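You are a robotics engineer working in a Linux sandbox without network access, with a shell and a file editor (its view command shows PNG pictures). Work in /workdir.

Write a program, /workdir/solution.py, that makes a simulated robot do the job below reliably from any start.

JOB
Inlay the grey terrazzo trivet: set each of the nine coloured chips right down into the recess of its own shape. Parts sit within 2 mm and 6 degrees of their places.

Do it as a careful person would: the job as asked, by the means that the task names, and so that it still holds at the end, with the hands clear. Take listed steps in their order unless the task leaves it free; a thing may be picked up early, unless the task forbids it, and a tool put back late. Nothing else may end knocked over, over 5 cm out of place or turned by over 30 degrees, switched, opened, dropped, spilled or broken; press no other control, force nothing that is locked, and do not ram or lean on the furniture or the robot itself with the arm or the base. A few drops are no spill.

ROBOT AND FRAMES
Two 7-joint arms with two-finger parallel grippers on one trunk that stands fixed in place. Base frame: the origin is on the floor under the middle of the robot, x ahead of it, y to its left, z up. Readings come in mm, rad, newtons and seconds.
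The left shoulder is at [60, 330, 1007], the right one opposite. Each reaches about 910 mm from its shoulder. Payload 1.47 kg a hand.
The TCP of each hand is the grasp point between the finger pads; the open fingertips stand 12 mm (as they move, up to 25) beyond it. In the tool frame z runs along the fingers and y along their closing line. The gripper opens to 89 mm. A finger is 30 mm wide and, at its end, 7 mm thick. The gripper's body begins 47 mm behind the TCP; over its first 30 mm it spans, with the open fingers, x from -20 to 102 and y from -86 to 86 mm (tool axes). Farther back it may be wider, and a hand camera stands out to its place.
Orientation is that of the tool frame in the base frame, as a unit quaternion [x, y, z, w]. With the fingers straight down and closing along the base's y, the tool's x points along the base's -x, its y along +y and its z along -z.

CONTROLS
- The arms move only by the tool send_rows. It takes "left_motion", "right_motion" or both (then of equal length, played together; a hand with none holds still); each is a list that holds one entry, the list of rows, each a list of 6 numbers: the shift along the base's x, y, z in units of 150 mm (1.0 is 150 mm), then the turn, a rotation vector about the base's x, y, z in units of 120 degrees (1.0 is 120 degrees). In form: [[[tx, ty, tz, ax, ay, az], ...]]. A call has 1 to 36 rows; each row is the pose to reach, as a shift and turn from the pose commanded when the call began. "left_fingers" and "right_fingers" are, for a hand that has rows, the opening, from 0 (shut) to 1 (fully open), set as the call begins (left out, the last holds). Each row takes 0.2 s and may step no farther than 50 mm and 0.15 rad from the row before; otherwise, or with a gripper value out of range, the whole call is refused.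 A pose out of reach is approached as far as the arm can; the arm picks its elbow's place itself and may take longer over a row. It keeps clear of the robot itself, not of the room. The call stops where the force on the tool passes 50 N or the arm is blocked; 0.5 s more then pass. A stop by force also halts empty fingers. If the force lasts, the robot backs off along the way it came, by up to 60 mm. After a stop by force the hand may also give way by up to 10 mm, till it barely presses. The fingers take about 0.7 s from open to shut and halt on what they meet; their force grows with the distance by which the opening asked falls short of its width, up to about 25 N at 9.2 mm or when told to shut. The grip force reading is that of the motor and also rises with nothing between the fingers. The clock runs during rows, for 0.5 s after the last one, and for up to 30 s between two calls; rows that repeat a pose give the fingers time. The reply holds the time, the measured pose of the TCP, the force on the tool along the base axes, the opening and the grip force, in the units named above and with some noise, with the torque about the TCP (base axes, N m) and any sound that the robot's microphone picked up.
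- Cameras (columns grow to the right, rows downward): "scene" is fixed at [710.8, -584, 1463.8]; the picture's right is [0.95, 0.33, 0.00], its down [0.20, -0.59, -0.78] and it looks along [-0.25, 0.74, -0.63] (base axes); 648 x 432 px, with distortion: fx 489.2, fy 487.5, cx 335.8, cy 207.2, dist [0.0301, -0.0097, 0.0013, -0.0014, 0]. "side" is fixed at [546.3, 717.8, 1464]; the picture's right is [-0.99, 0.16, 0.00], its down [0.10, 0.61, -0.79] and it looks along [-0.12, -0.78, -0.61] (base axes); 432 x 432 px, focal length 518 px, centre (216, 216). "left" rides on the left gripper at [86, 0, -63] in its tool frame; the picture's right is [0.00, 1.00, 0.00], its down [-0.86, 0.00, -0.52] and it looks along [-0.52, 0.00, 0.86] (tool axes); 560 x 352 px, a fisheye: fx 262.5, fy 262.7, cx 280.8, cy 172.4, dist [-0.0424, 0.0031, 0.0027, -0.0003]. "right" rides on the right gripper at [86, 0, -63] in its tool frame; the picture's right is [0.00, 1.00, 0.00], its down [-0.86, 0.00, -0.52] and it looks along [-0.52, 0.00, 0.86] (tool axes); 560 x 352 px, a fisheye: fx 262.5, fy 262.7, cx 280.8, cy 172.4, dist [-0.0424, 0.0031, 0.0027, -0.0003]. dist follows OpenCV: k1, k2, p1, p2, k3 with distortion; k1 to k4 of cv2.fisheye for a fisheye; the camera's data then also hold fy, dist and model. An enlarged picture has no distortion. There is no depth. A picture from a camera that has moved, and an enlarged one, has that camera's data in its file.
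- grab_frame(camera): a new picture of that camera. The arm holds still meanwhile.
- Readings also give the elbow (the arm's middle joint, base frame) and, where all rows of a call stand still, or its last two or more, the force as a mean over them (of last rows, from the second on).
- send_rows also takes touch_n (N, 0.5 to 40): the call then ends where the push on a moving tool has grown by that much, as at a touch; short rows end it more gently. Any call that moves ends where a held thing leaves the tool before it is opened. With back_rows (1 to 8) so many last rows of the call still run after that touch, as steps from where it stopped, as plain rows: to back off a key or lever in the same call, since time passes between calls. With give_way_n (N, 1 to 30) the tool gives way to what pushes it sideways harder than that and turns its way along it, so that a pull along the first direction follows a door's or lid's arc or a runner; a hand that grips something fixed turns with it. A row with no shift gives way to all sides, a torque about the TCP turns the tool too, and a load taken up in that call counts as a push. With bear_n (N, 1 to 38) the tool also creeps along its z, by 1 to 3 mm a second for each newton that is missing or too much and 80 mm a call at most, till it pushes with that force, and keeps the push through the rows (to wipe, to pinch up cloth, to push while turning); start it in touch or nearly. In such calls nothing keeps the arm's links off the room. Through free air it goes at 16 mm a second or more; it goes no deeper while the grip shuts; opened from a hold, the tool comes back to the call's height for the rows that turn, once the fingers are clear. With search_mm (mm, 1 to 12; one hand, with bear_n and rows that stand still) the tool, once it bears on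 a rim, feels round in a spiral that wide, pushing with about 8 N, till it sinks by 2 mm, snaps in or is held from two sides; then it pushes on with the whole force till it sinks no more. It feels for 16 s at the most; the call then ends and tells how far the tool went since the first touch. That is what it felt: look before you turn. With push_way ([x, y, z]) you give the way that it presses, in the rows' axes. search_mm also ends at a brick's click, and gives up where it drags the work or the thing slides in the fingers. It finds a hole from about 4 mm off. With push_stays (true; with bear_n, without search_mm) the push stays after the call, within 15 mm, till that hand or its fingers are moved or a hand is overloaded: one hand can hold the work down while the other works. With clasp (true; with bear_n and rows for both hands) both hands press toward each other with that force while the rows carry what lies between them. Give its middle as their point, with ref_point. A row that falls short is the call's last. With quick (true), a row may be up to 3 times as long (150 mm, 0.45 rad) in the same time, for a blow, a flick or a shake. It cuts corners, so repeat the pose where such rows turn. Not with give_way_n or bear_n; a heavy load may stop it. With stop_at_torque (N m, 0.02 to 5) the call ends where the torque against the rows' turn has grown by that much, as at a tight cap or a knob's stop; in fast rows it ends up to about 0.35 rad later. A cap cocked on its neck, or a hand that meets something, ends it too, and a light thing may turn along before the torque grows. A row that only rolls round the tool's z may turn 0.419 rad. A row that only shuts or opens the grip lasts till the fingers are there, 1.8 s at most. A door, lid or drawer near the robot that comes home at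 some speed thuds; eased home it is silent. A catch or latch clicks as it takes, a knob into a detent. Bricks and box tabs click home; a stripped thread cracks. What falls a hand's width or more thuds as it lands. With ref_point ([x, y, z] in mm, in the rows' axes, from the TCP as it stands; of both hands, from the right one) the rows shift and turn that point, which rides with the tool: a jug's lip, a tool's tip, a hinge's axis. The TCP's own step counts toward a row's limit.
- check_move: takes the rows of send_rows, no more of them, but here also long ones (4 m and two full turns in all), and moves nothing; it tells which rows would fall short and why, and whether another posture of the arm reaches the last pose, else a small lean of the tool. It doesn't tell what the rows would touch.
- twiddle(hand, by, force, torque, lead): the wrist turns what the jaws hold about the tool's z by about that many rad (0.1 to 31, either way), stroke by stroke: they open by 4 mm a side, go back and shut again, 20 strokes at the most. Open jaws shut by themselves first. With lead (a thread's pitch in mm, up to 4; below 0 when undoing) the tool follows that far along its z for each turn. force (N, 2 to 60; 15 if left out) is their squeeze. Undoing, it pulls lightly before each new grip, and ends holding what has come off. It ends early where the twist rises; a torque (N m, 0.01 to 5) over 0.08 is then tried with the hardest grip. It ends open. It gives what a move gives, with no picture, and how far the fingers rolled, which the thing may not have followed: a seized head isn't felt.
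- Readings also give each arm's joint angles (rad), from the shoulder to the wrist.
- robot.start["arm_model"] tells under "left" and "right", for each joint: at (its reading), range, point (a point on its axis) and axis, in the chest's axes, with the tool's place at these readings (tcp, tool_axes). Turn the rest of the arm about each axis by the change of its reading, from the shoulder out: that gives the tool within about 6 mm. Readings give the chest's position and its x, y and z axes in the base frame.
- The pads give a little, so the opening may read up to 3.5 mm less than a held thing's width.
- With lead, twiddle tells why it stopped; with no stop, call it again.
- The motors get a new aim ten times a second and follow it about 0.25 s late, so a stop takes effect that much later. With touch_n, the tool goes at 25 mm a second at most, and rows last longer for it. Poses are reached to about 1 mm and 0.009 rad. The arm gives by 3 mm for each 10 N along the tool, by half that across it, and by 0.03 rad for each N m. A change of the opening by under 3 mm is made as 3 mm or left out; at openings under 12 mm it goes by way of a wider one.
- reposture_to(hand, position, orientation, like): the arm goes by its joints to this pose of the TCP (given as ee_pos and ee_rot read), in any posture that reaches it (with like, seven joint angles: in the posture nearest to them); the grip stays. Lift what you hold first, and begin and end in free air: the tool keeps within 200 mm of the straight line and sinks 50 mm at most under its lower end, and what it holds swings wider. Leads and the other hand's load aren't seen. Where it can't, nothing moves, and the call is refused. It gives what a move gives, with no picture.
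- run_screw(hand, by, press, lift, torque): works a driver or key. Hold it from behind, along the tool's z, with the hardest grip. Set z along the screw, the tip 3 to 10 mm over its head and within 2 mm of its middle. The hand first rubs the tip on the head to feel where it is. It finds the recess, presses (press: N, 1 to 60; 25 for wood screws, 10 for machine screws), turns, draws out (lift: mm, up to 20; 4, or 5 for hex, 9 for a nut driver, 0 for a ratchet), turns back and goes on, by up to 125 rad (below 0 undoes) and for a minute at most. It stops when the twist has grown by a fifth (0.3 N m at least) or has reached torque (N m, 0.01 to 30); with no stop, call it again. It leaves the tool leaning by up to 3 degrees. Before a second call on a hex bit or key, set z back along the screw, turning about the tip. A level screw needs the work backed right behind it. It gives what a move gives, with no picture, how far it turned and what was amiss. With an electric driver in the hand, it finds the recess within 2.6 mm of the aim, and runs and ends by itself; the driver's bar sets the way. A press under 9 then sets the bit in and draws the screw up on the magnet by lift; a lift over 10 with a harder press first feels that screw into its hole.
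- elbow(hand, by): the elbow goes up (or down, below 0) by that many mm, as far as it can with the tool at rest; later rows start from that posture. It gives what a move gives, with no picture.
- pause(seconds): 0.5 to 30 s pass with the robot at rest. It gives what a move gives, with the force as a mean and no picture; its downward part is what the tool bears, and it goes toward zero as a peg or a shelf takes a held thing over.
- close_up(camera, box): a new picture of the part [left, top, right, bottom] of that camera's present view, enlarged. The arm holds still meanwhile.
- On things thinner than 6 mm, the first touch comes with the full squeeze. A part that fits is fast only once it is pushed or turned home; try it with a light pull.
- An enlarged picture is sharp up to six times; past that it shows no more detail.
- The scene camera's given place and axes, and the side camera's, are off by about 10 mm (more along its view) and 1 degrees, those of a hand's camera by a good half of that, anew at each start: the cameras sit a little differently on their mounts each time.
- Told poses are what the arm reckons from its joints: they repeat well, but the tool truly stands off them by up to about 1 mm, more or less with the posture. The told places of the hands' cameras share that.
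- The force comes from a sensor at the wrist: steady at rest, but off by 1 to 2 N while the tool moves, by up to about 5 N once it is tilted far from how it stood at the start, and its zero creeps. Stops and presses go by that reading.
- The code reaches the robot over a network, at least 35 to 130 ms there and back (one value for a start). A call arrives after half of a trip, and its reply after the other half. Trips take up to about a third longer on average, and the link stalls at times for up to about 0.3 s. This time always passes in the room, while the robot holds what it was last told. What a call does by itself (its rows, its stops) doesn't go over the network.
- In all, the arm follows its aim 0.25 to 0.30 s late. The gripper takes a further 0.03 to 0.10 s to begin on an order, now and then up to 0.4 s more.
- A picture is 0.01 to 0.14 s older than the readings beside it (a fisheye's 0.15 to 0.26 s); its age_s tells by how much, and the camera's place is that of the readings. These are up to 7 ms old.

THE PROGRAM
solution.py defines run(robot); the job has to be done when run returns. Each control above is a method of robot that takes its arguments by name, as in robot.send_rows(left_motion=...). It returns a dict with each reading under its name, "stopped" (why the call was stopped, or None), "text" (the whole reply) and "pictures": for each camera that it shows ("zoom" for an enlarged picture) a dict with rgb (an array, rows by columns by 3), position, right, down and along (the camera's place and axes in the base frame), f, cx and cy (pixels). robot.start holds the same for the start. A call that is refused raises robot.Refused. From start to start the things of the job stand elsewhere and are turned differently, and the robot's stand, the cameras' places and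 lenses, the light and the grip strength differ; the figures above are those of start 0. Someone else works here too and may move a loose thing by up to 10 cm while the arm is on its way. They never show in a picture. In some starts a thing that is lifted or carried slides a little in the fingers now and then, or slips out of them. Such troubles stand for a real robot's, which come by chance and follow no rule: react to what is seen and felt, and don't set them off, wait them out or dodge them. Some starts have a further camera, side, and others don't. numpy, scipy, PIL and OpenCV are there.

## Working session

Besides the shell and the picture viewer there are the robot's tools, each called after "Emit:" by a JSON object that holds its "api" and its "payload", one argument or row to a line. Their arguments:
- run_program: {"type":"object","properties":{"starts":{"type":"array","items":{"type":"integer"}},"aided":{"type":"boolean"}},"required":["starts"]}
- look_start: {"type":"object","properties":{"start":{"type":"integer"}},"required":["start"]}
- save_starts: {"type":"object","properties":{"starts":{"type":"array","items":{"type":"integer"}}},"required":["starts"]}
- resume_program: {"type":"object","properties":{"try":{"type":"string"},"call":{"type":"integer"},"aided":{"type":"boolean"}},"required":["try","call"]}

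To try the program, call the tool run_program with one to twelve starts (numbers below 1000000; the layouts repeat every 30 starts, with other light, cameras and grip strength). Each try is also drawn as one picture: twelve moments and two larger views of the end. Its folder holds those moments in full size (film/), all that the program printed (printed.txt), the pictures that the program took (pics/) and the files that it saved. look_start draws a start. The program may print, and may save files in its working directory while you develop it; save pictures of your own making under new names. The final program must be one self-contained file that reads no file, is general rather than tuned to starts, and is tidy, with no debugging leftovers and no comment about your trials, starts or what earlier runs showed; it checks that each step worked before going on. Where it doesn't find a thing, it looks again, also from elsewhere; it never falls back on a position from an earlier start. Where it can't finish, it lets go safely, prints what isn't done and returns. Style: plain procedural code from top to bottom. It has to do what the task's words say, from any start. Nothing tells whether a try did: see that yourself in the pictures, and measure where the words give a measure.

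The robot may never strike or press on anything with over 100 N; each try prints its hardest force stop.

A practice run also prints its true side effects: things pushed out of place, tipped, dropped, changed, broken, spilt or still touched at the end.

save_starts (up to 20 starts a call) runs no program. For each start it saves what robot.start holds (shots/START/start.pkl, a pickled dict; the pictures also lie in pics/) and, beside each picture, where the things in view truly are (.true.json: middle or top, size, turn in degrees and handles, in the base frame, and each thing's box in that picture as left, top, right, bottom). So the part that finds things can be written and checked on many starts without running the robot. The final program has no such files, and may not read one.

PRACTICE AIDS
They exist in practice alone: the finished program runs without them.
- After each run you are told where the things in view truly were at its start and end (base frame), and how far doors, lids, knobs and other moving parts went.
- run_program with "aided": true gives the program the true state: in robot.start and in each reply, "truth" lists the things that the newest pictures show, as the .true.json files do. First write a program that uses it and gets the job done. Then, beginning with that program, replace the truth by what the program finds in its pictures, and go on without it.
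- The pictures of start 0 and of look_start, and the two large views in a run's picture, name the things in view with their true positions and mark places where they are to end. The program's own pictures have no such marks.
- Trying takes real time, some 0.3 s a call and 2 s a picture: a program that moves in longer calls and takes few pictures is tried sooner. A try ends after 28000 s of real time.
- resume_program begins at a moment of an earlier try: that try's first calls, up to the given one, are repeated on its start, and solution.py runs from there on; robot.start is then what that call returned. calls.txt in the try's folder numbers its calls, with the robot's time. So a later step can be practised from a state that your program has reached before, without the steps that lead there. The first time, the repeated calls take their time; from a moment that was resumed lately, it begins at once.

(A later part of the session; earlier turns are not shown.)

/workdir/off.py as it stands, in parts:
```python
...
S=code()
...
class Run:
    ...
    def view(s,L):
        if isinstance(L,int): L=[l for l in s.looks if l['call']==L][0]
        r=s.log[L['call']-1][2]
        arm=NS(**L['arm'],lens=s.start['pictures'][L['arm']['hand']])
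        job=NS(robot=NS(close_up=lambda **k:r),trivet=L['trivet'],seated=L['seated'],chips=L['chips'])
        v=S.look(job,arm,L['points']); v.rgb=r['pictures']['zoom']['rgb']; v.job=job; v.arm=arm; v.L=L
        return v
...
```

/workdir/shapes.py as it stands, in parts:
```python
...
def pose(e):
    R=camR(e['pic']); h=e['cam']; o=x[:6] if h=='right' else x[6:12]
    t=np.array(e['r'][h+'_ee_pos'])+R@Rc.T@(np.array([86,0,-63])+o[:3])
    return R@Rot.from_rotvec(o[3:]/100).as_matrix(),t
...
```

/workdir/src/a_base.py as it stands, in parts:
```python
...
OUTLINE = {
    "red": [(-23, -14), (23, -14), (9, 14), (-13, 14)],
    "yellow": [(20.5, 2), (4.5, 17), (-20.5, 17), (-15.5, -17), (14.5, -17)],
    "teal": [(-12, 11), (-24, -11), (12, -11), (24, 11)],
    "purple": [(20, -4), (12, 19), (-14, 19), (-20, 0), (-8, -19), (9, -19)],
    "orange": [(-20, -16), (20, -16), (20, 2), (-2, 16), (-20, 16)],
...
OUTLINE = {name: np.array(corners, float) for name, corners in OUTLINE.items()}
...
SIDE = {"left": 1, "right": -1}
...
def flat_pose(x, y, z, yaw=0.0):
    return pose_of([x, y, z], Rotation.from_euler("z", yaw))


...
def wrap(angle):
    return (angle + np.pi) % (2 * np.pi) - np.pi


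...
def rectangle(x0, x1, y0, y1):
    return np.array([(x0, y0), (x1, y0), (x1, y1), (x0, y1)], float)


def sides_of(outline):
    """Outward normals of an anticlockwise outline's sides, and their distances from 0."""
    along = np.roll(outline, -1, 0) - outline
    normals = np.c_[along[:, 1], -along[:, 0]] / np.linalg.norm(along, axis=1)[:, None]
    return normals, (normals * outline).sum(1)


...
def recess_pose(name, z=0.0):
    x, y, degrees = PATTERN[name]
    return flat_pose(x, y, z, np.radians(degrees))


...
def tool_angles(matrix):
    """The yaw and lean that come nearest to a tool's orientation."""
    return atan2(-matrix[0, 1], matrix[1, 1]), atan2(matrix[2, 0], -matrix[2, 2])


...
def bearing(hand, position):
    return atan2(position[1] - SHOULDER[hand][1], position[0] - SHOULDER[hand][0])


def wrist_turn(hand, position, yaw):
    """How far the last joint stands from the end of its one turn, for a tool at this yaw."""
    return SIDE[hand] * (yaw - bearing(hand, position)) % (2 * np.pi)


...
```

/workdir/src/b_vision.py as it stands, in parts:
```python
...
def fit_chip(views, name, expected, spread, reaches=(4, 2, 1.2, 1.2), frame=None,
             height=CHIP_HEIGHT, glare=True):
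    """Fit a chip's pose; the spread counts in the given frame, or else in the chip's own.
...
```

View /workdir/runs/011_start2/film.png

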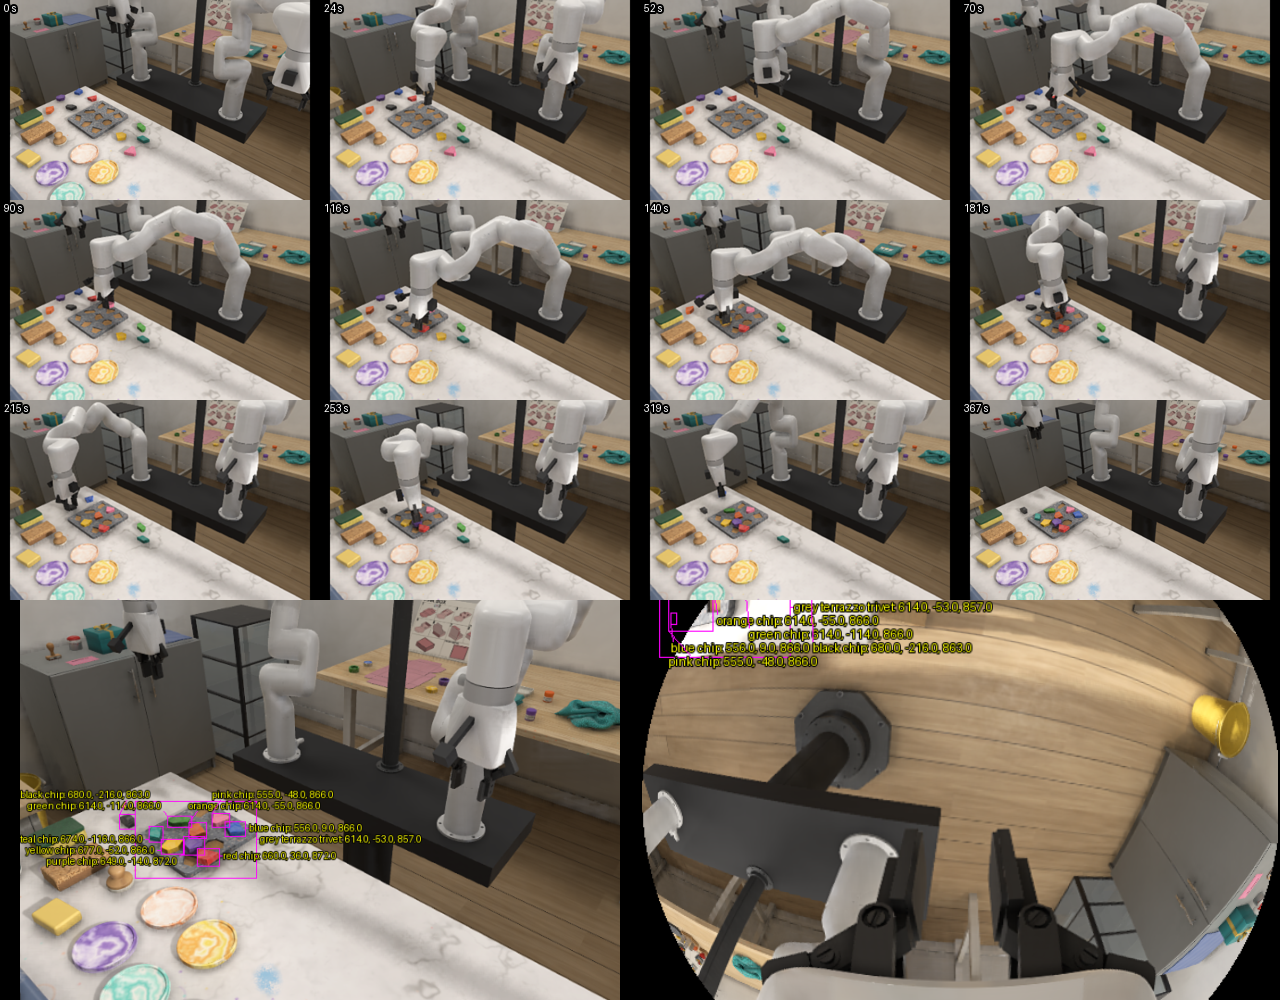

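```bash
cd /workdir; cat > t4.py <<'EOF'
from off import *
import sys
for d in sys.argv[1:]:
    R=Run(d)
    for i,(n,k,r) in enumerate(R.log):
        if r.get('stopped') and 'held thing' in r['stopped']:
            h='left' if 'left_motion' in k else 'right'
            name=[L for L in R.looks if L['call']<=i][-1]['arm']['tag'][0]
            print(d,i+1,name,'rows',len(k[h+'_motion'][0]),r['stopped'][:20],'last',np.round(np.array(k[h+'_motion'][0][-1])*[150,150,150,120,120,120]),'from',R.log[i-1][2].get(h+'_ee_pos'),'at',r[h+'_ee_pos'],r[h+'_grip_width'],[l for l in r['text'].split('\n') if 'ound' in l or 'heard' in l])
            for j in range(i,min(i+6,len(R.log))):
                for t in R.log[j][2].get('truth',[]) if R.log[j][0]=='close_up' else []:
                    if t['name']==name+' chip': print('    ',j+1,t)
EOF
python3 t4.py runs/011_start1 runs/011_start2 runs/011_start11; python3 - <<'EOF'
from off import *
for st in (2,4):
    R=Run(11,st)
    for i,(n,k,r) in enumerate(R.log):
        if 'right_motion' in k and (i>50 and i<66 or 125<i<142): print(st,i+1,r['right_ee_pos'],np.round(r['right_joint angles'],2),r['right_elbow'],'REACH' if 'out of reach' in r['text'] else '')
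print([ (j['range']) for j in R.start['arm_model']['right']['joints']] if 'joints' in R.start['arm_model']['right'] else R.start['arm_model']['right'])
print([ (j['range']) for j in R.start['arm_model']['left']['joints']] if 'joints' in R.start['arm_model']['right'] else 0)
EOF
```

```text
runs/011_start1 159 orange rows 5 stopped in row 5 (ri last [ 0.  0. 38. -0. -0.  0.] from None at [749.0, -199.5, 922.8] 0.0 []
     163 {'name': 'orange chip', 'centre': [753.0, -205.0, 858.0], 'size': [40.0, 32.0, 16.0], 'yaw': -5.0, 'tilt': 0, 'foot_top_z': [850.0, 866.0]}
runs/011_start2 59 red rows 12 stopped in row 12 (l last [135. 247.   0.  -0.  -0. -48.] from [531.4, -198.3, 921.3] at [666.2, 48.1, 920.5] 0.0 []
     62 {'name': 'red chip', 'centre': [660.0, 36.0, 872.0], 'size': [46.0, 28.0, 16.0], 'yaw': -69.0, 'tilt': 0, 'foot_top_z': [864.0, 880.0]}
     64 {'name': 'red chip', 'centre': [660.0, 36.0, 872.0], 'size': [46.0, 28.0, 16.0], 'yaw': -69.0, 'tilt': 0, 'foot_top_z': [864.0, 880.0]}
runs/011_start2 106 blue rows 21 stopped in row 8 (ri last [  31.  348.    0.   -0.   -0. -131.] from [537.4, -307.4, 917.9] at [549.7, -170.3, 917.8] 0.0 []
     109 {'name': 'blue chip', 'centre': [544.0, -206.0, 858.0], 'size': [42.0, 30.0, 16.0], 'yaw': 161.0, 'tilt': 0, 'foot_top_z': [850.0, 866.0]}
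     111 {'name': 'blue chip', 'centre': [544.0, -206.0, 858.0], 'size': [42.0, 30.0, 16.0], 'yaw': 161.0, 'tilt': 0, 'foot_top_z': [850.0, 866.0]}
runs/011_start2 116 black rows 5 stopped in row 5 (ri last [ 0.  0. 37. -0. -0.  0.] from None at [642.2, -212.9, 919.2] 0.0 []
     120 {'name': 'black chip', 'centre': [680.0, -216.0, 863.0], 'size': [46.0, 26.0, 16.0], 'yaw': -94.0, 'tilt': 90, 'foot_top_z': [850.0, 876.0]}
runs/011_start11 96 blue rows 10 stopped in row 8 (ri last [  4. 236.   0.   0.  -0.  41.] from [578.7, -264.7, 918.0] at [582.3, -43.1, 918.2] 0.0 []
     99 {'name': 'blue chip', 'centre': [583.0, -132.0, 872.0], 'size': [42.0, 30.0, 16.0], 'yaw': 49.0, 'tilt': 0, 'foot_top_z': [864.0, 880.0]}
     101 {'name': 'blue chip', 'centre': [583.0, -132.0, 872.0], 'size': [42.0, 30.0, 16.0], 'yaw': 49.0, 'tilt': 0, 'foot_top_z': [864.0, 880.0]}
runs/011_start11 107 green rows 18 stopped in row 11 (r last [  75. -179.   -0.    0.    0.  119.] from [563.9, 137.7, 918.8] at [607.9, 33.0, 918.9] 0.0 []
     110 {'name': 'green chip', 'centre': [596.0, 90.0, 858.0], 'size': [50.0, 24.0, 16.0], 'yaw': 176.0, 'tilt': 180, 'foot_top_z': [850.0, 866.0]}
     111 {'name': 'green chip', 'centre': [596.0, 90.0, 858.0], 'size': [50.0, 24.0, 16.0], 'yaw': 176.0, 'tilt': 180, 'foot_top_z': [850.0, 866.0]}
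2 128 [629.0, -326.0, 918.8] [ 2.26 -0.71 -1.96  1.66 -0.68  1.25  2.68] [228.0, -459.0, 1216.0] 
2 129 [637.7, -190.5, 918.4] [ 2.5  -1.   -1.74  1.5  -0.98  1.47  0.91] [292.1, -438.8, 1158.2] 
2 130 [646.1, -56.4, 918.1] [ 2.9  -1.19 -1.65  1.17 -1.19  1.64 -1.04] [338.2, -345.0, 1110.9] 
2 131 [648.8, -14.2, 918.9] [ 3.06 -1.25 -1.61  0.99 -1.28  1.71 -1.71] [342.1, -299.9, 1097.0] REACH
2 132 [648.7, -14.4, 918.8] [ 3.06 -1.25 -1.61  0.99 -1.28  1.71 -1.7 ] [342.1, -299.9, 1097.0] 
2 133 [613.1, -33.0, 1067.0] [ 2.46 -0.94 -1.4   1.73 -1.26  1.18  0.68] [272.0, -437.0, 1185.9] 
2 135 [563.2, 93.0, 959.8] [ 3.06 -1.14 -1.6   1.26 -1.16  1.52  0.05] [330.1, -298.0, 1127.1] REACH
2 136 [563.2, 92.8, 959.8] [ 3.06 -1.14 -1.61  1.26 -1.16  1.52  0.05] [330.0, -299.0, 1128.1] 
2 137 [531.6, 66.6, 1067.5] [ 2.63 -0.98 -1.35  1.77 -1.28  1.21  0.7 ] [291.1, -402.2, 1179.9] 
2 139 [546.4, -206.9, 918.7] [ 2.25 -1.38 -1.29  1.88 -1.3   1.78 -1.76] [278.1, -521.0, 1077.0] 
2 141 [546.4, -206.8, 918.7] [ 2.25 -1.38 -1.29  1.88 -1.3   1.78 -1.76] [278.1, -521.0, 1077.0] 
2 142 [514.7, -214.7, 1040.8] [ 1.81 -1.26 -1.05  2.19 -1.13  1.35  0.29] [168.0, -583.0, 1121.0] 
4 56 [517.7, -214.3, 918.0] [ 2.04 -0.44 -1.66  2.09 -0.51  1.07  0.18] [164.0, -420.9, 1270.1] 
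4 58 [518.1, -214.2, 896.0] [ 2.09 -0.46 -1.73  2.12 -0.54  1.02  0.21] [172.9, -423.0, 1266.0] 
4 59 [518.9, -213.6, 881.6] [ 2.13 -0.48 -1.78  2.13 -0.57  0.99  0.22] [180.1, -425.2, 1262.1] 
4 60 [518.9, -213.6, 881.6] [ 2.13 -0.48 -1.78  2.13 -0.57  0.99  0.22] [180.1, -425.2, 1262.1] 
4 62 [518.9, -213.7, 917.7] [ 2.04 -0.44 -1.67  2.08 -0.5   1.07  0.18] [165.0, -422.0, 1270.1] 
4 63 [674.1, -44.5, 917.6] [ 3.06 -1.27 -1.6   0.9  -1.32  1.73 -0.93] [344.1, -299.9, 1091.0] REACH
4 64 [675.0, -45.4, 918.2] [ 3.06 -1.27 -1.6   0.9  -1.32  1.73 -0.94] [344.1, -299.9, 1091.0] 
4 65 [637.7, -61.9, 1067.6] [ 2.46 -1.06 -1.35  1.68 -1.37  1.29  0.69] [286.0, -446.2, 1162.0] 
4 127 [490.2, -119.4, 918.4] [ 2.35 -1.25 -1.34  1.98 -1.18  1.64  1.19] [288.1, -490.0, 1112.1] 
4 129 [527.9, -116.1, 918.2] [ 2.42 -1.23 -1.4   1.85 -1.19  1.64  1.1 ] [298.8, -471.0, 1114.1] 
4 130 [528.3, -115.9, 902.8] [ 2.42 -1.26 -1.41  1.86 -1.22  1.62  1.11] [302.1, -473.0, 1105.0] 
4 131 [527.9, -116.3, 897.7] [ 2.42 -1.26 -1.42  1.87 -1.23  1.61  1.12] [302.0, -473.8, 1104.1] 
4 132 [527.2, -116.3, 893.9] [ 2.41 -1.26 -1.43  1.88 -1.23  1.6   1.12] [300.9, -476.1, 1102.7] 
4 133 [527.6, -116.8, 893.9] [ 2.41 -1.26 -1.43  1.88 -1.23  1.6   1.12] [301.1, -475.1, 1103.9] 
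4 134 [527.4, -116.6, 893.7] [ 2.41 -1.25 -1.44  1.88 -1.23  1.6   1.12] [300.7, -475.0, 1104.8] 
4 135 [528.1, -117.3, 893.7] [ 2.41 -1.25 -1.44  1.88 -1.23  1.6   1.12] [300.7, -475.0, 1104.8] 
4 136 [527.9, -117.1, 918.4] [ 2.42 -1.22 -1.4   1.85 -1.19  1.63  1.11] [298.1, -471.2, 1116.0] 
4 138 [507.1, 68.0, 918.6] [ 3.01 -1.31 -1.43  1.45 -1.33  1.74 -0.83] [346.2, -316.0, 1090.0] 
4 139 [503.6, 87.9, 918.6] [ 3.06 -1.17 -1.6   1.4  -1.17  1.62 -1.09] [333.1, -299.1, 1120.1] REACH
4 140 [503.9, 87.7, 918.5] [ 3.06 -1.17 -1.6   1.4  -1.17  1.62 -1.09] [333.1, -299.1, 1120.1] 
4 141 [474.2, 60.0, 1066.6] [ 2.46 -0.85 -1.28  1.96 -1.15  1.09  0.7 ] [255.1, -424.1, 1211.9] 
{'at': [1.16064, -0.46618, -0.44087, 1.8045, -0.19809, 1.76156, -2.41868], 'range': [[-3.05433, 3.05433], [-2.02458, 2.05949], [-3.05433, 3.05433], [-0.05236, 3.15905], [-3.05433, 3.05433], [-1.65806, 3.10669], [-3.05433, 3.05433]], 'point': [[60.0, -330.0, 0.0], [60.0, -330.0, 0.0], [7.5, -450.8, 261.7], [44.9, -420.8, 283.1], [296.2, -218.8, 422.3], [296.2, -218.8, 422.3], [353.1, -168.6, 325.2]], 'axis': [[0.0, 0.0, 1.0], [-0.9171, 0.3987, 0.0], [-0.1792, -0.4123, 0.8933], [-0.6774, 0.7102, 0.1918], [0.7356, 0.6507, 0.1886], [-0.6623, 0.7492, -0.0015], [0.0003, -0.0018, -1.0]], 'slides': [False, False, False, False, False, False, False], 'tcp': [353.2, -168.9, 175.4], 'tool_axes': [[-1.0, -0.001, -0.0003], [-0.001, 1.0, -0.0018], [0.0003, -0.0018, -1.0]]}
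0
```

```bash
cd /workdir; python3 - <<'EOF'
from off import *
for st in (1,2,4,5,8,11):
    R=Run(11,st)
    for h in ('right','left'):
        print(st,h,np.round(R.start[h+'_joint angles'],2))
        k0=0
        for i,(n,k,r) in enumerate(R.log):
            if h+'_motion' in k and i+1<len(R.log) and R.log[i+1][0]=='close_up':
                k0+=1
                if k0>3 and k0%4: continue
                p=np.array(r[h+'_ee_pos']); M=S.Rotation.from_quat(r[h+'_ee_rot']).as_matrix(); yaw,lean=S.tool_angles(M); j=np.array(r[h+'_joint angles'])
                if st in (2,5,8): print('   ',i+1,p.round(),'lean',round(np.degrees(lean)),'bear %.2f'%(-S.SIDE[h]*S.bearing(h,p)),np.round(j,2),'dj7 %.2f'%(j[6]+np.pi-S.wrist_turn(h,p,yaw)))
print(R.start['arm_model']['left'])
EOF
```

```text
1 right [-0.81 -0.24  0.2   1.77  0.05  1.6   2.54]
1 left [ 1.28 -0.71 -0.69  2.08 -0.43  1.64 -2.45]
2 right [ 1.06 -0.35 -0.37  1.78 -0.12  1.69 -2.44]
    4 [ 585.  -20. 1139.] lean 31 bear 0.53 [ 0.91  0.05 -0.39  1.7   0.03  0.85 -0.02] dj7 -0.02
    6 [579. -38. 957.] lean -10 bear 0.51 [ 0.79  0.36 -0.27  1.66 -0.05  1.03 -2.26] dj7 0.05
    8 [614. -51. 963.] lean 10 bear 0.47 [ 0.65  0.5  -0.33  1.41  0.35  1.22 -1.44] dj7 -0.21
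    10 [578. -68. 955.] lean 31 bear 0.47 [ 1.02  0.11 -0.55  2.2   0.15  0.31 -0.11] dj7 -0.11
    18 [ 591. -272. 1098.] lean 31 bear 0.11 [ 1.27 -0.41 -1.    2.06 -0.56  0.82  0.39] dj7 0.39
    97 [615. -49. 917.] lean 1 bear 0.47 [ 2.91 -0.88 -2.02  1.36 -0.79  1.38  2.72] dj7 0.42
    110 [ 642. -213.  919.] lean 0 bear 0.20 [ 2.5  -0.86 -1.9   1.52 -0.82  1.36  2.  ] dj7 0.47
    126 [ 629. -326.  881.] lean 0 bear 0.01 [ 2.27 -0.75 -2.01  1.7  -0.74  1.18  2.72] dj7 0.46
    143 [ 508. -216. 1067.] lean 31 bear 0.25 [ 1.7  -1.11 -0.95  2.28 -1.21  1.3   0.82] dj7 0.82
    161 [ 612. -112.  918.] lean 0 bear 0.38 [ 0.68  0.48 -0.38  1.57  0.19  1.12 -2.17] dj7 -0.12
    177 [553.   6. 918.] lean 0 bear 0.60 [ 0.92  0.5  -0.4   1.55  0.21  1.13 -0.73] dj7 -0.13
    193 [ 671. -117.  922.] lean 21 bear 0.34 [ 0.61  0.46 -0.38  1.69  0.53  0.77 -0.91] dj7 -0.38
2 left [-0.74 -0.26 -0.02  1.96 -0.    1.44  2.39]
    22 [578. -59. 968.] lean -10 bear 0.64 [ 0.47  0.56  0.31  1.33 -0.33  1.19 -2.13] dj7 0.19
    24 [613. -51. 973.] lean 10 bear 0.60 [ 0.42  0.73  0.22  1.02  0.02  1.35 -1.25] dj7 -0.02
    26 [580. -30. 966.] lean 31 bear 0.61 [ 0.61  0.23 -0.    1.98 -0.    0.39  0.  ] dj7 0.00
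    28 [618. -56. 971.] lean 0 bear 0.61 [0.6  0.86 0.   0.76 0.   1.52 0.  ] dj7 -0.00
    36 [669. 212. 919.] lean 0 bear 0.19 [ 0.5   0.59 -0.42  1.41  0.25  1.19  0.  ] dj7 -0.14
    52 [ 530. -197.  921.] lean 8 bear 0.84 [ 0.99  0.82 -0.23  1.02  0.11  1.18  0.41] dj7 -0.04
    67 [638. 116. 884.] lean 8 bear 0.35 [ 0.73  0.67 -0.47  1.4   0.18  1.19  1.97] dj7 -0.08
4 right [ 1.16 -0.47 -0.44  1.8  -0.2   1.76 -2.42]
4 left [-0.72 -0.25 -0.02  1.89 -0.    1.5   2.41]
5 right [-0.62 -0.24  0.    1.83  0.    1.55  2.52]
    4 [ 585.  -21. 1139.] lean 31 bear 0.53 [ 0.09  0.05  0.45  1.7  -0.04  0.85  0.03] dj7 0.02
    6 [602.  49. 956.] lean -10 bear 0.61 [ 0.26  0.68  0.61  1.25 -0.54  1.25 -2.03] dj7 0.29
    8 [637.  40. 962.] lean 10 bear 0.57 [ 0.28  0.85  0.5   0.9  -0.21  1.4  -1.15] dj7 0.07
    10 [603.  18. 955.] lean 31 bear 0.57 [ 0.28  0.3   0.3   1.93 -0.19  0.38  0.13] dj7 0.13
    18 [ 627. -190. 1100.] lean 31 bear 0.24 [ 0.3  -0.04 -0.05  1.92 -0.    0.72  0.  ] dj7 0.00
    136 [577.  91. 921.] lean 0 bear 0.68 [ 0.42  0.8   0.46  1.08 -0.33  1.32 -0.41] dj7 0.16
    152 [577. -28. 921.] lean 0 bear 0.53 [ 0.25  0.49  0.35  1.54 -0.17  1.13  0.42] dj7 0.10
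    168 [636.  96. 923.] lean 15 bear 0.64 [ 0.67  0.88  0.08  0.91 -0.31  1.25  1.21] dj7 0.16
    184 [634.  35. 923.] lean 15 bear 0.57 [ 0.52  0.64  0.14  1.32 -0.33  1.03  1.02] dj7 0.21
5 left [ 0.88 -0.56 -0.28  2.04 -0.15  1.64 -2.52]
    22 [605.  23. 969.] lean -10 bear 0.51 [ 0.46  0.45  0.12  1.48 -0.21  1.12 -2.17] dj7 0.14
    24 [640.  37. 975.] lean 10 bear 0.47 [ 0.42  0.61 -0.01  1.2   0.18  1.3  -1.33] dj7 -0.10
    26 [603.  54. 967.] lean 31 bear 0.47 [ 0.66  0.16 -0.2   2.07  0.08  0.37 -0.06] dj7 -0.06
    28 [655.  26. 974.] lean 0 bear 0.47 [ 0.58  0.78 -0.21  0.91  0.14  1.46 -0.06] dj7 -0.06
    37 [ 592. -115.  919.] lean 0 bear 0.70 [ 0.82  0.96 -0.31  0.77  0.26  1.44  0.48] dj7 -0.09
    53 [624. 186. 919.] lean 0 bear 0.25 [ 0.41  0.42 -0.2   1.63  0.09  1.09 -1.37] dj7 -0.06
    69 [733. 284. 918.] lean 0 bear 0.07 [ 0.34  0.87 -0.53  0.99  0.4   1.38  0.75] dj7 -0.17
    85 [687. 200. 919.] lean -6 bear 0.20 [ 0.41  0.79 -0.39  1.06  0.3   1.45  0.14] dj7 -0.14
    103 [619. 302. 921.] lean 15 bear 0.05 [ 0.46  0.2  -0.43  2.04  0.18  0.67 -0.2 ] dj7 -0.13
8 right [ 0.62 -0.13  0.06  1.59  0.01  1.68 -2.46]
    4 [ 585.  -20. 1139.] lean 31 bear 0.53 [ 0.56  0.05 -0.02  1.71 -0.    0.84  0.  ] dj7 0.00
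    7 [621. 108. 973.] lean -10 bear 0.66 [ 0.63  0.9   0.19  0.73 -0.3   1.41 -2.21] dj7 0.11
    9 [622.  75. 979.] lean 10 bear 0.62 [ 0.5   0.88  0.16  0.74  0.04  1.47 -1.25] dj7 -0.03
    11 [630.  83. 971.] lean 31 bear 0.63 [ 0.77  0.46 -0.16  1.63  0.14  0.52 -0.09] dj7 -0.09
    19 [ 640. -126. 1097.] lean 31 bear 0.34 [ 0.74  0.07 -0.42  1.8   0.04  0.73 -0.02] dj7 -0.03
    157 [598.  44. 917.] lean 0 bear 0.61 [ 0.96  0.77 -0.57  1.18  0.4   1.3   0.26] dj7 -0.20
8 left [ 1.16 -0.79 -0.41  2.   -0.3   1.88 -2.38]
    23 [631.  88. 967.] lean -10 bear 0.40 [ 0.61  0.43 -0.21  1.51 -0.05  1.09 -2.27] dj7 0.05
    25 [664. 106. 972.] lean 10 bear 0.36 [ 0.51  0.6  -0.31  1.24  0.36  1.3  -1.43] dj7 -0.20
    27 [626. 118. 965.] lean 31 bear 0.36 [ 0.87  0.17 -0.52  2.09  0.2   0.37 -0.14] dj7 -0.14
    29 [680.  98. 970.] lean 0 bear 0.36 [ 0.6   0.78 -0.48  0.96  0.33  1.47 -0.14] dj7 -0.14
    38 [594. -36. 919.] lean 0 bear 0.60 [ 0.96  0.73 -0.56  1.24  0.38  1.27  0.45] dj7 -0.19
    55 [592. -99. 919.] lean 0 bear 0.68 [ 0.85  0.87 -0.35  0.93  0.28  1.37 -0.37] dj7 -0.11
    73 [556. 243. 919.] lean 0 bear 0.17 [ 0.78  0.19 -0.64  1.99  0.14  0.99  0.25] dj7 -0.10
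    89 [630. 273. 918.] lean 0 bear 0.10 [ 0.58  0.44 -0.58  1.68  0.26  1.1  -0.07] dj7 -0.17
    106 [729. 282. 920.] lean 8 bear 0.07 [ 0.07  0.91 -0.08  0.81  0.18  1.5  -2.19] dj7 -0.08
    125 [628. 386. 920.] lean 15 bear -0.10 [ 0.09  0.34 -0.31  1.78  0.43  1.01 -1.55] dj7 -0.33
    172 [596. -36. 918.] lean 0 bear 0.60 [ 0.65  0.67 -0.07  1.24  0.05  1.23  0.57] dj7 -0.02
    188 [758. -48. 923.] lean 26 bear 0.50 [ 0.41  0.97  0.12  0.87  0.06  0.87 -0.36] dj7 -0.07
11 right [ 1.2  -0.58 -0.48  1.98 -0.26  1.7  -2.38]
11 left [-0.7  -0.25 -0.05  1.85 -0.01  1.53  2.4 ]
{'at': [-0.69499, -0.24784, -0.05184, 1.85424, -0.01152, 1.5324, 2.39616], 'range': [[-3.05433, 3.05433], [-2.02458, 2.05949], [-3.05433, 3.05433], [-0.05236, 3.15905], [-3.05433, 3.05433], [-1.65806, 3.10669], [-3.05433, 3.05433]], 'point': [[60.0, 330.0, 0.0], [60.0, 330.0, 0.0], [4.8, 284.0, 284.0], [42.1, 318.6, 296.9], [295.1, 553.2, 362.1], [295.1, 553.2, 362.1], [351.3, 604.8, 265.3]], 'axis': [[0.0, 0.0, -1.0], [-0.6403, 0.7681, 0.0], [0.1884, 0.1571, -0.9694], [-0.678, 0.7349, -0.0127], [-0.7348, -0.6773, 0.0359], [-0.6778, 0.7353, -0.0012], [-0.0027, -0.0009, 1.0]], 'slides': [False, False, False, False, False, False, False], 'tcp': [351.7, 604.9, 115.5], 'tool_axes': [[-1.0, 0.0006, -0.0027], [0.0006, 1.0, 0.0009], [0.0027, 0.0009, -1.0]]}
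```

```bash
cd /workdir; cat > t5.py <<'EOF'
from off import *
import itertools
# seated-check bias against the visible height
rows={h:[] for h in (9.5,10,10.6,11.3)}
for st in (1,4,5,8):
    R=Run(11,st); Ls=[L for L in R.looks if L['by']=='set_in' and L['arm']['held'] is None]
    for L in Ls:
        v=R.view(L); n,g=L['arm']['tag']; mid=L['points'].mean(0)
        seat=L['trivet']@S.recess_pose(n,10); seat[:3,3]=mid+[0,0,8]
        if n=='teal':
            if abs(S.wrap(S.tool_angles(seat@g.tool)[0]-L['arm']['yaw']))>1: seat=seat@S.flat_pose(0,0,0,np.pi)
        for h in rows:
            f=S.fit_chip([v],n,seat,S.LYING,height=h); d=S.flat_pose(0,0,0,-L['arm']['yaw'])[:3,:3]@(f.pose[:3,3]-seat[:3,3])
            rows[h].append([*d[:2],f.agreement,f.swell])
for h,r in rows.items(): r=np.array(r); print(h,r.mean(0).round(2),r.std(0).round(2),r.min(0).round(2),r.max(0).round(2))
for n,o in S.OUTLINE.items():
    m=cv2.moments(np.float32(o)); c=np.array([m['m10'],m['m01']])/m['m00']; out=[]
    for i,(nm,d) in enumerate(zip(*S.sides_of(o))):
        u=np.array([nm[1],-nm[0]]); v=d-o@nm; uu=o@u; a,b=sorted([uu[i],uu[(i+1)%len(o)]])
        al=[]
        for v0,v1 in ((7,33),(2.5,60)):
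            P=cv2.intersectConvexConvex(np.float32(np.c_[uu,v]),np.float32(S.rectangle(-99,99,v0,v1)))[1].reshape(-1,2)
            A=P[P[:,0]>P[:,0].max()-.5,1]; B=P[P[:,0]<P[:,0].min()+.5,1]
            al.append(round(np.degrees(np.arctan(max(A.min()-B.max(),B.min()-A.max(),0)/np.ptp(P[:,0])))))
        out.append(f'[m{min(c@u-a,b-c@u):.0f} h{d-c@nm:.0f} a{al[0]}/{al[1]}]')
    print(n,*out)
EOF
python3 t5.py
```

```text
9.5 [-0.94  0.08  0.74  0.43] [0.62 0.37 0.11 0.1 ] [-2.01 -0.47  0.49  0.19] [0.67 1.28 0.97 0.5 ]
10 [-0.83  0.09  0.78  0.42] [0.6  0.36 0.1  0.11] [-2.05 -0.48  0.59  0.15] [0.75 1.29 0.96 0.5 ]
10.6 [-0.69  0.09  0.81  0.4 ] [0.56 0.33 0.09 0.1 ] [-2.01 -0.51  0.55  0.11] [0.85 1.29 0.96 0.5 ]
11.3 [-0.55  0.09  0.84  0.35] [0.51 0.34 0.1  0.1 ] [-1.96 -0.53  0.61  0.08] [0.92 1.32 1.   0.5 ]
red [m22 h12 a0/0] [m10 h16 a19/23] [m10 h16 a0/0] [m11 h17 a22/27]
yellow [m8 h16 a1/1] [m6 h17 a11/17] [m14 h17 a31/35] [m14 h17 a19/20] [m9 h20 a13/13]
teal [m4 h16 a33/35] [m12 h11 a19/23] [m4 h16 a33/35] [m12 h11 a19/23]
purple [m11 h17 a12/12] [m12 h18 a6/6] [m7 h19 a10/10] [m10 h17 a1/1] [m8 h20 a6/6] [m8 h19 a8/8]
orange [m18 h14 a0/0] [m4 h22 a0/0] [m10 h15 a6/6] [m-0 h18 a0/0] [m14 h18 a0/0]
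green [m3 h23 a27/27] [m-1 h17 a12/12] [m12 h12 a3/3] [m3 h24 a25/25] [m2 h20 a29/29] [m16 h12 a3/3]
blue [m12 h16 a0/0] [m10 h17 a27/31] [m18 h14 a0/0] [m14 h18 a0/0]
pink [m5 h21 a8/10] [m16 h15 a4/10] [m17 h14 a3/9] [m4 h21 a9/13] [m15 h15 a2/2]
black [m6 h22 a21/23] [m15 h13 a15/15] [m8 h18 a36/40] [m3 h13 a7/12] [m4 h13 a0/0]
```

```bash
cd /workdir; ls -la . src runs; wc -l src/*.py; cat build.sh
```

```text
.:
total 160
drwxr-xr-x  9 agent agent  4096 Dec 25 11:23 .
drwxr-xr-x 22 root  root   4096 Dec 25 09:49 ..
drwxr-xr-x  2 agent agent  4096 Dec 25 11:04 __pycache__
-rw-r--r--  1 agent agent  5911 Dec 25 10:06 ba.pkl
-rw-r--r--  1 agent agent  2659 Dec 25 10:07 ba.py
-rw-r--r--  1 agent agent  5911 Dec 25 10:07 bacam.pkl
-rw-r--r--  1 agent agent  5877 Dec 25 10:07 batcp.pkl
-rwxr-xr-x  1 agent agent   104 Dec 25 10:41 build.sh
-rw-r--r--  1 agent agent  2904 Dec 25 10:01 explore_head.py
-rw-r--r--  1 agent agent  1733 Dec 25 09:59 lib.py
-rw-r--r--  1 agent agent  1614 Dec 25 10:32 off.py
drwxr-xr-x  2 agent agent  4096 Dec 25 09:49 pics
-rw-r--r--  1 agent agent  2597 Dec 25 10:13 plan0.py
-rw-r--r--  1 agent agent  3206 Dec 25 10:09 recfit.py
drwxr-xr-x 23 agent agent  4096 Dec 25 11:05 runs
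-rw-r--r--  1 agent agent  2744 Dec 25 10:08 shapes.py
drwxr-xr-x 22 agent agent  4096 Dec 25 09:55 shots
-rw-r--r--  1 agent agent 46677 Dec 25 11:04 solution.py
drwxr-xr-x  2 agent agent  4096 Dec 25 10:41 src
drwxr-xr-x  3 agent agent  4096 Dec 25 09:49 start0
-rw-r--r--  1 agent agent   985 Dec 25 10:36 t1.py
-rw-r--r--  1 agent agent  1444 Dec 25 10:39 t2.py
-rw-r--r--  1 agent agent   978 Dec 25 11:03 t3.py
-rw-r--r--  1 agent agent   801 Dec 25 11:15 t4.py
-rw-r--r--  1 agent agent  1557 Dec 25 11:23 t5.py
drwxr-xr-x  2 agent agent  4096 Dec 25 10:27 v

runs:
total 92
drwxr-xr-x 23 agent agent 4096 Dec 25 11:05 .
drwxr-xr-x  9 agent agent 4096 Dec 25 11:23 ..
drwxr-xr-x  4 agent agent 4096 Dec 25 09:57 002_start0
drwxr-xr-x  4 agent agent 4096 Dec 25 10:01 003_start0
drwxr-xr-x  4 agent agent 4096 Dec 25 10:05 004_start0
drwxr-xr-x  4 agent agent 4096 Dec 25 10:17 005_start0
drwxr-xr-x  4 agent agent 4096 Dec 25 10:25 006_start0
drwxr-xr-x  4 agent agent 4096 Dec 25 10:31 007_start0
drwxr-xr-x  4 agent agent 4096 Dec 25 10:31 007_start12
drwxr-xr-x  4 agent agent 4096 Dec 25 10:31 007_start3
drwxr-xr-x  4 agent agent 4096 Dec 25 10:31 007_start35
drwxr-xr-x  4 agent agent 4096 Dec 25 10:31 007_start46
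drwxr-xr-x  4 agent agent 4096 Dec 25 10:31 007_start7
drwxr-xr-x  4 agent agent 4096 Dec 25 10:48 008_start0
drwxr-xr-x  4 agent agent 4096 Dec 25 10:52 009_start0
drwxr-xr-x  4 agent agent 4096 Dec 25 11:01 010_start0
drwxr-xr-x  4 agent agent 4096 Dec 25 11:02 010_start7
drwxr-xr-x  4 agent agent 4096 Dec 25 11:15 011_start1
drwxr-xr-x  4 agent agent 4096 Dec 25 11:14 011_start11
drwxr-xr-x  4 agent agent 4096 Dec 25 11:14 011_start2
drwxr-xr-x  4 agent agent 4096 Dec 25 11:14 011_start4
drwxr-xr-x  4 agent agent 4096 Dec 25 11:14 011_start5
drwxr-xr-x  4 agent agent 4096 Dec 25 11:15 011_start8

src:
total 72
drwxr-xr-x 2 agent agent  4096 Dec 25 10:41 .
drwxr-xr-x 9 agent agent  4096 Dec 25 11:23 ..
-rw-r--r-- 1 agent agent 12573 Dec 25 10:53 a_base.py
-rw-r--r-- 1 agent agent 21107 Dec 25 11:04 b_vision.py
-rw-r--r-- 1 agent agent  4988 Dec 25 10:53 c_plan.py
-rw-r--r-- 1 agent agent  6404 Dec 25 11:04 d_work.py
-rw-r--r-- 1 agent agent  1605 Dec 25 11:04 dev.py
-rw-r--r-- 1 agent agent  1591 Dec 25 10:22 t_survey.py
  319 src/a_base.py
  426 src/b_vision.py
   98 src/c_plan.py
  133 src/d_work.py
   34 src/dev.py
   26 src/t_survey.py
 1036 total
#!/bin/bash
cd /workdir; cat src/[a-e]_*.py src/dev.py > solution.py; python3 -m py_compile solution.py
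```

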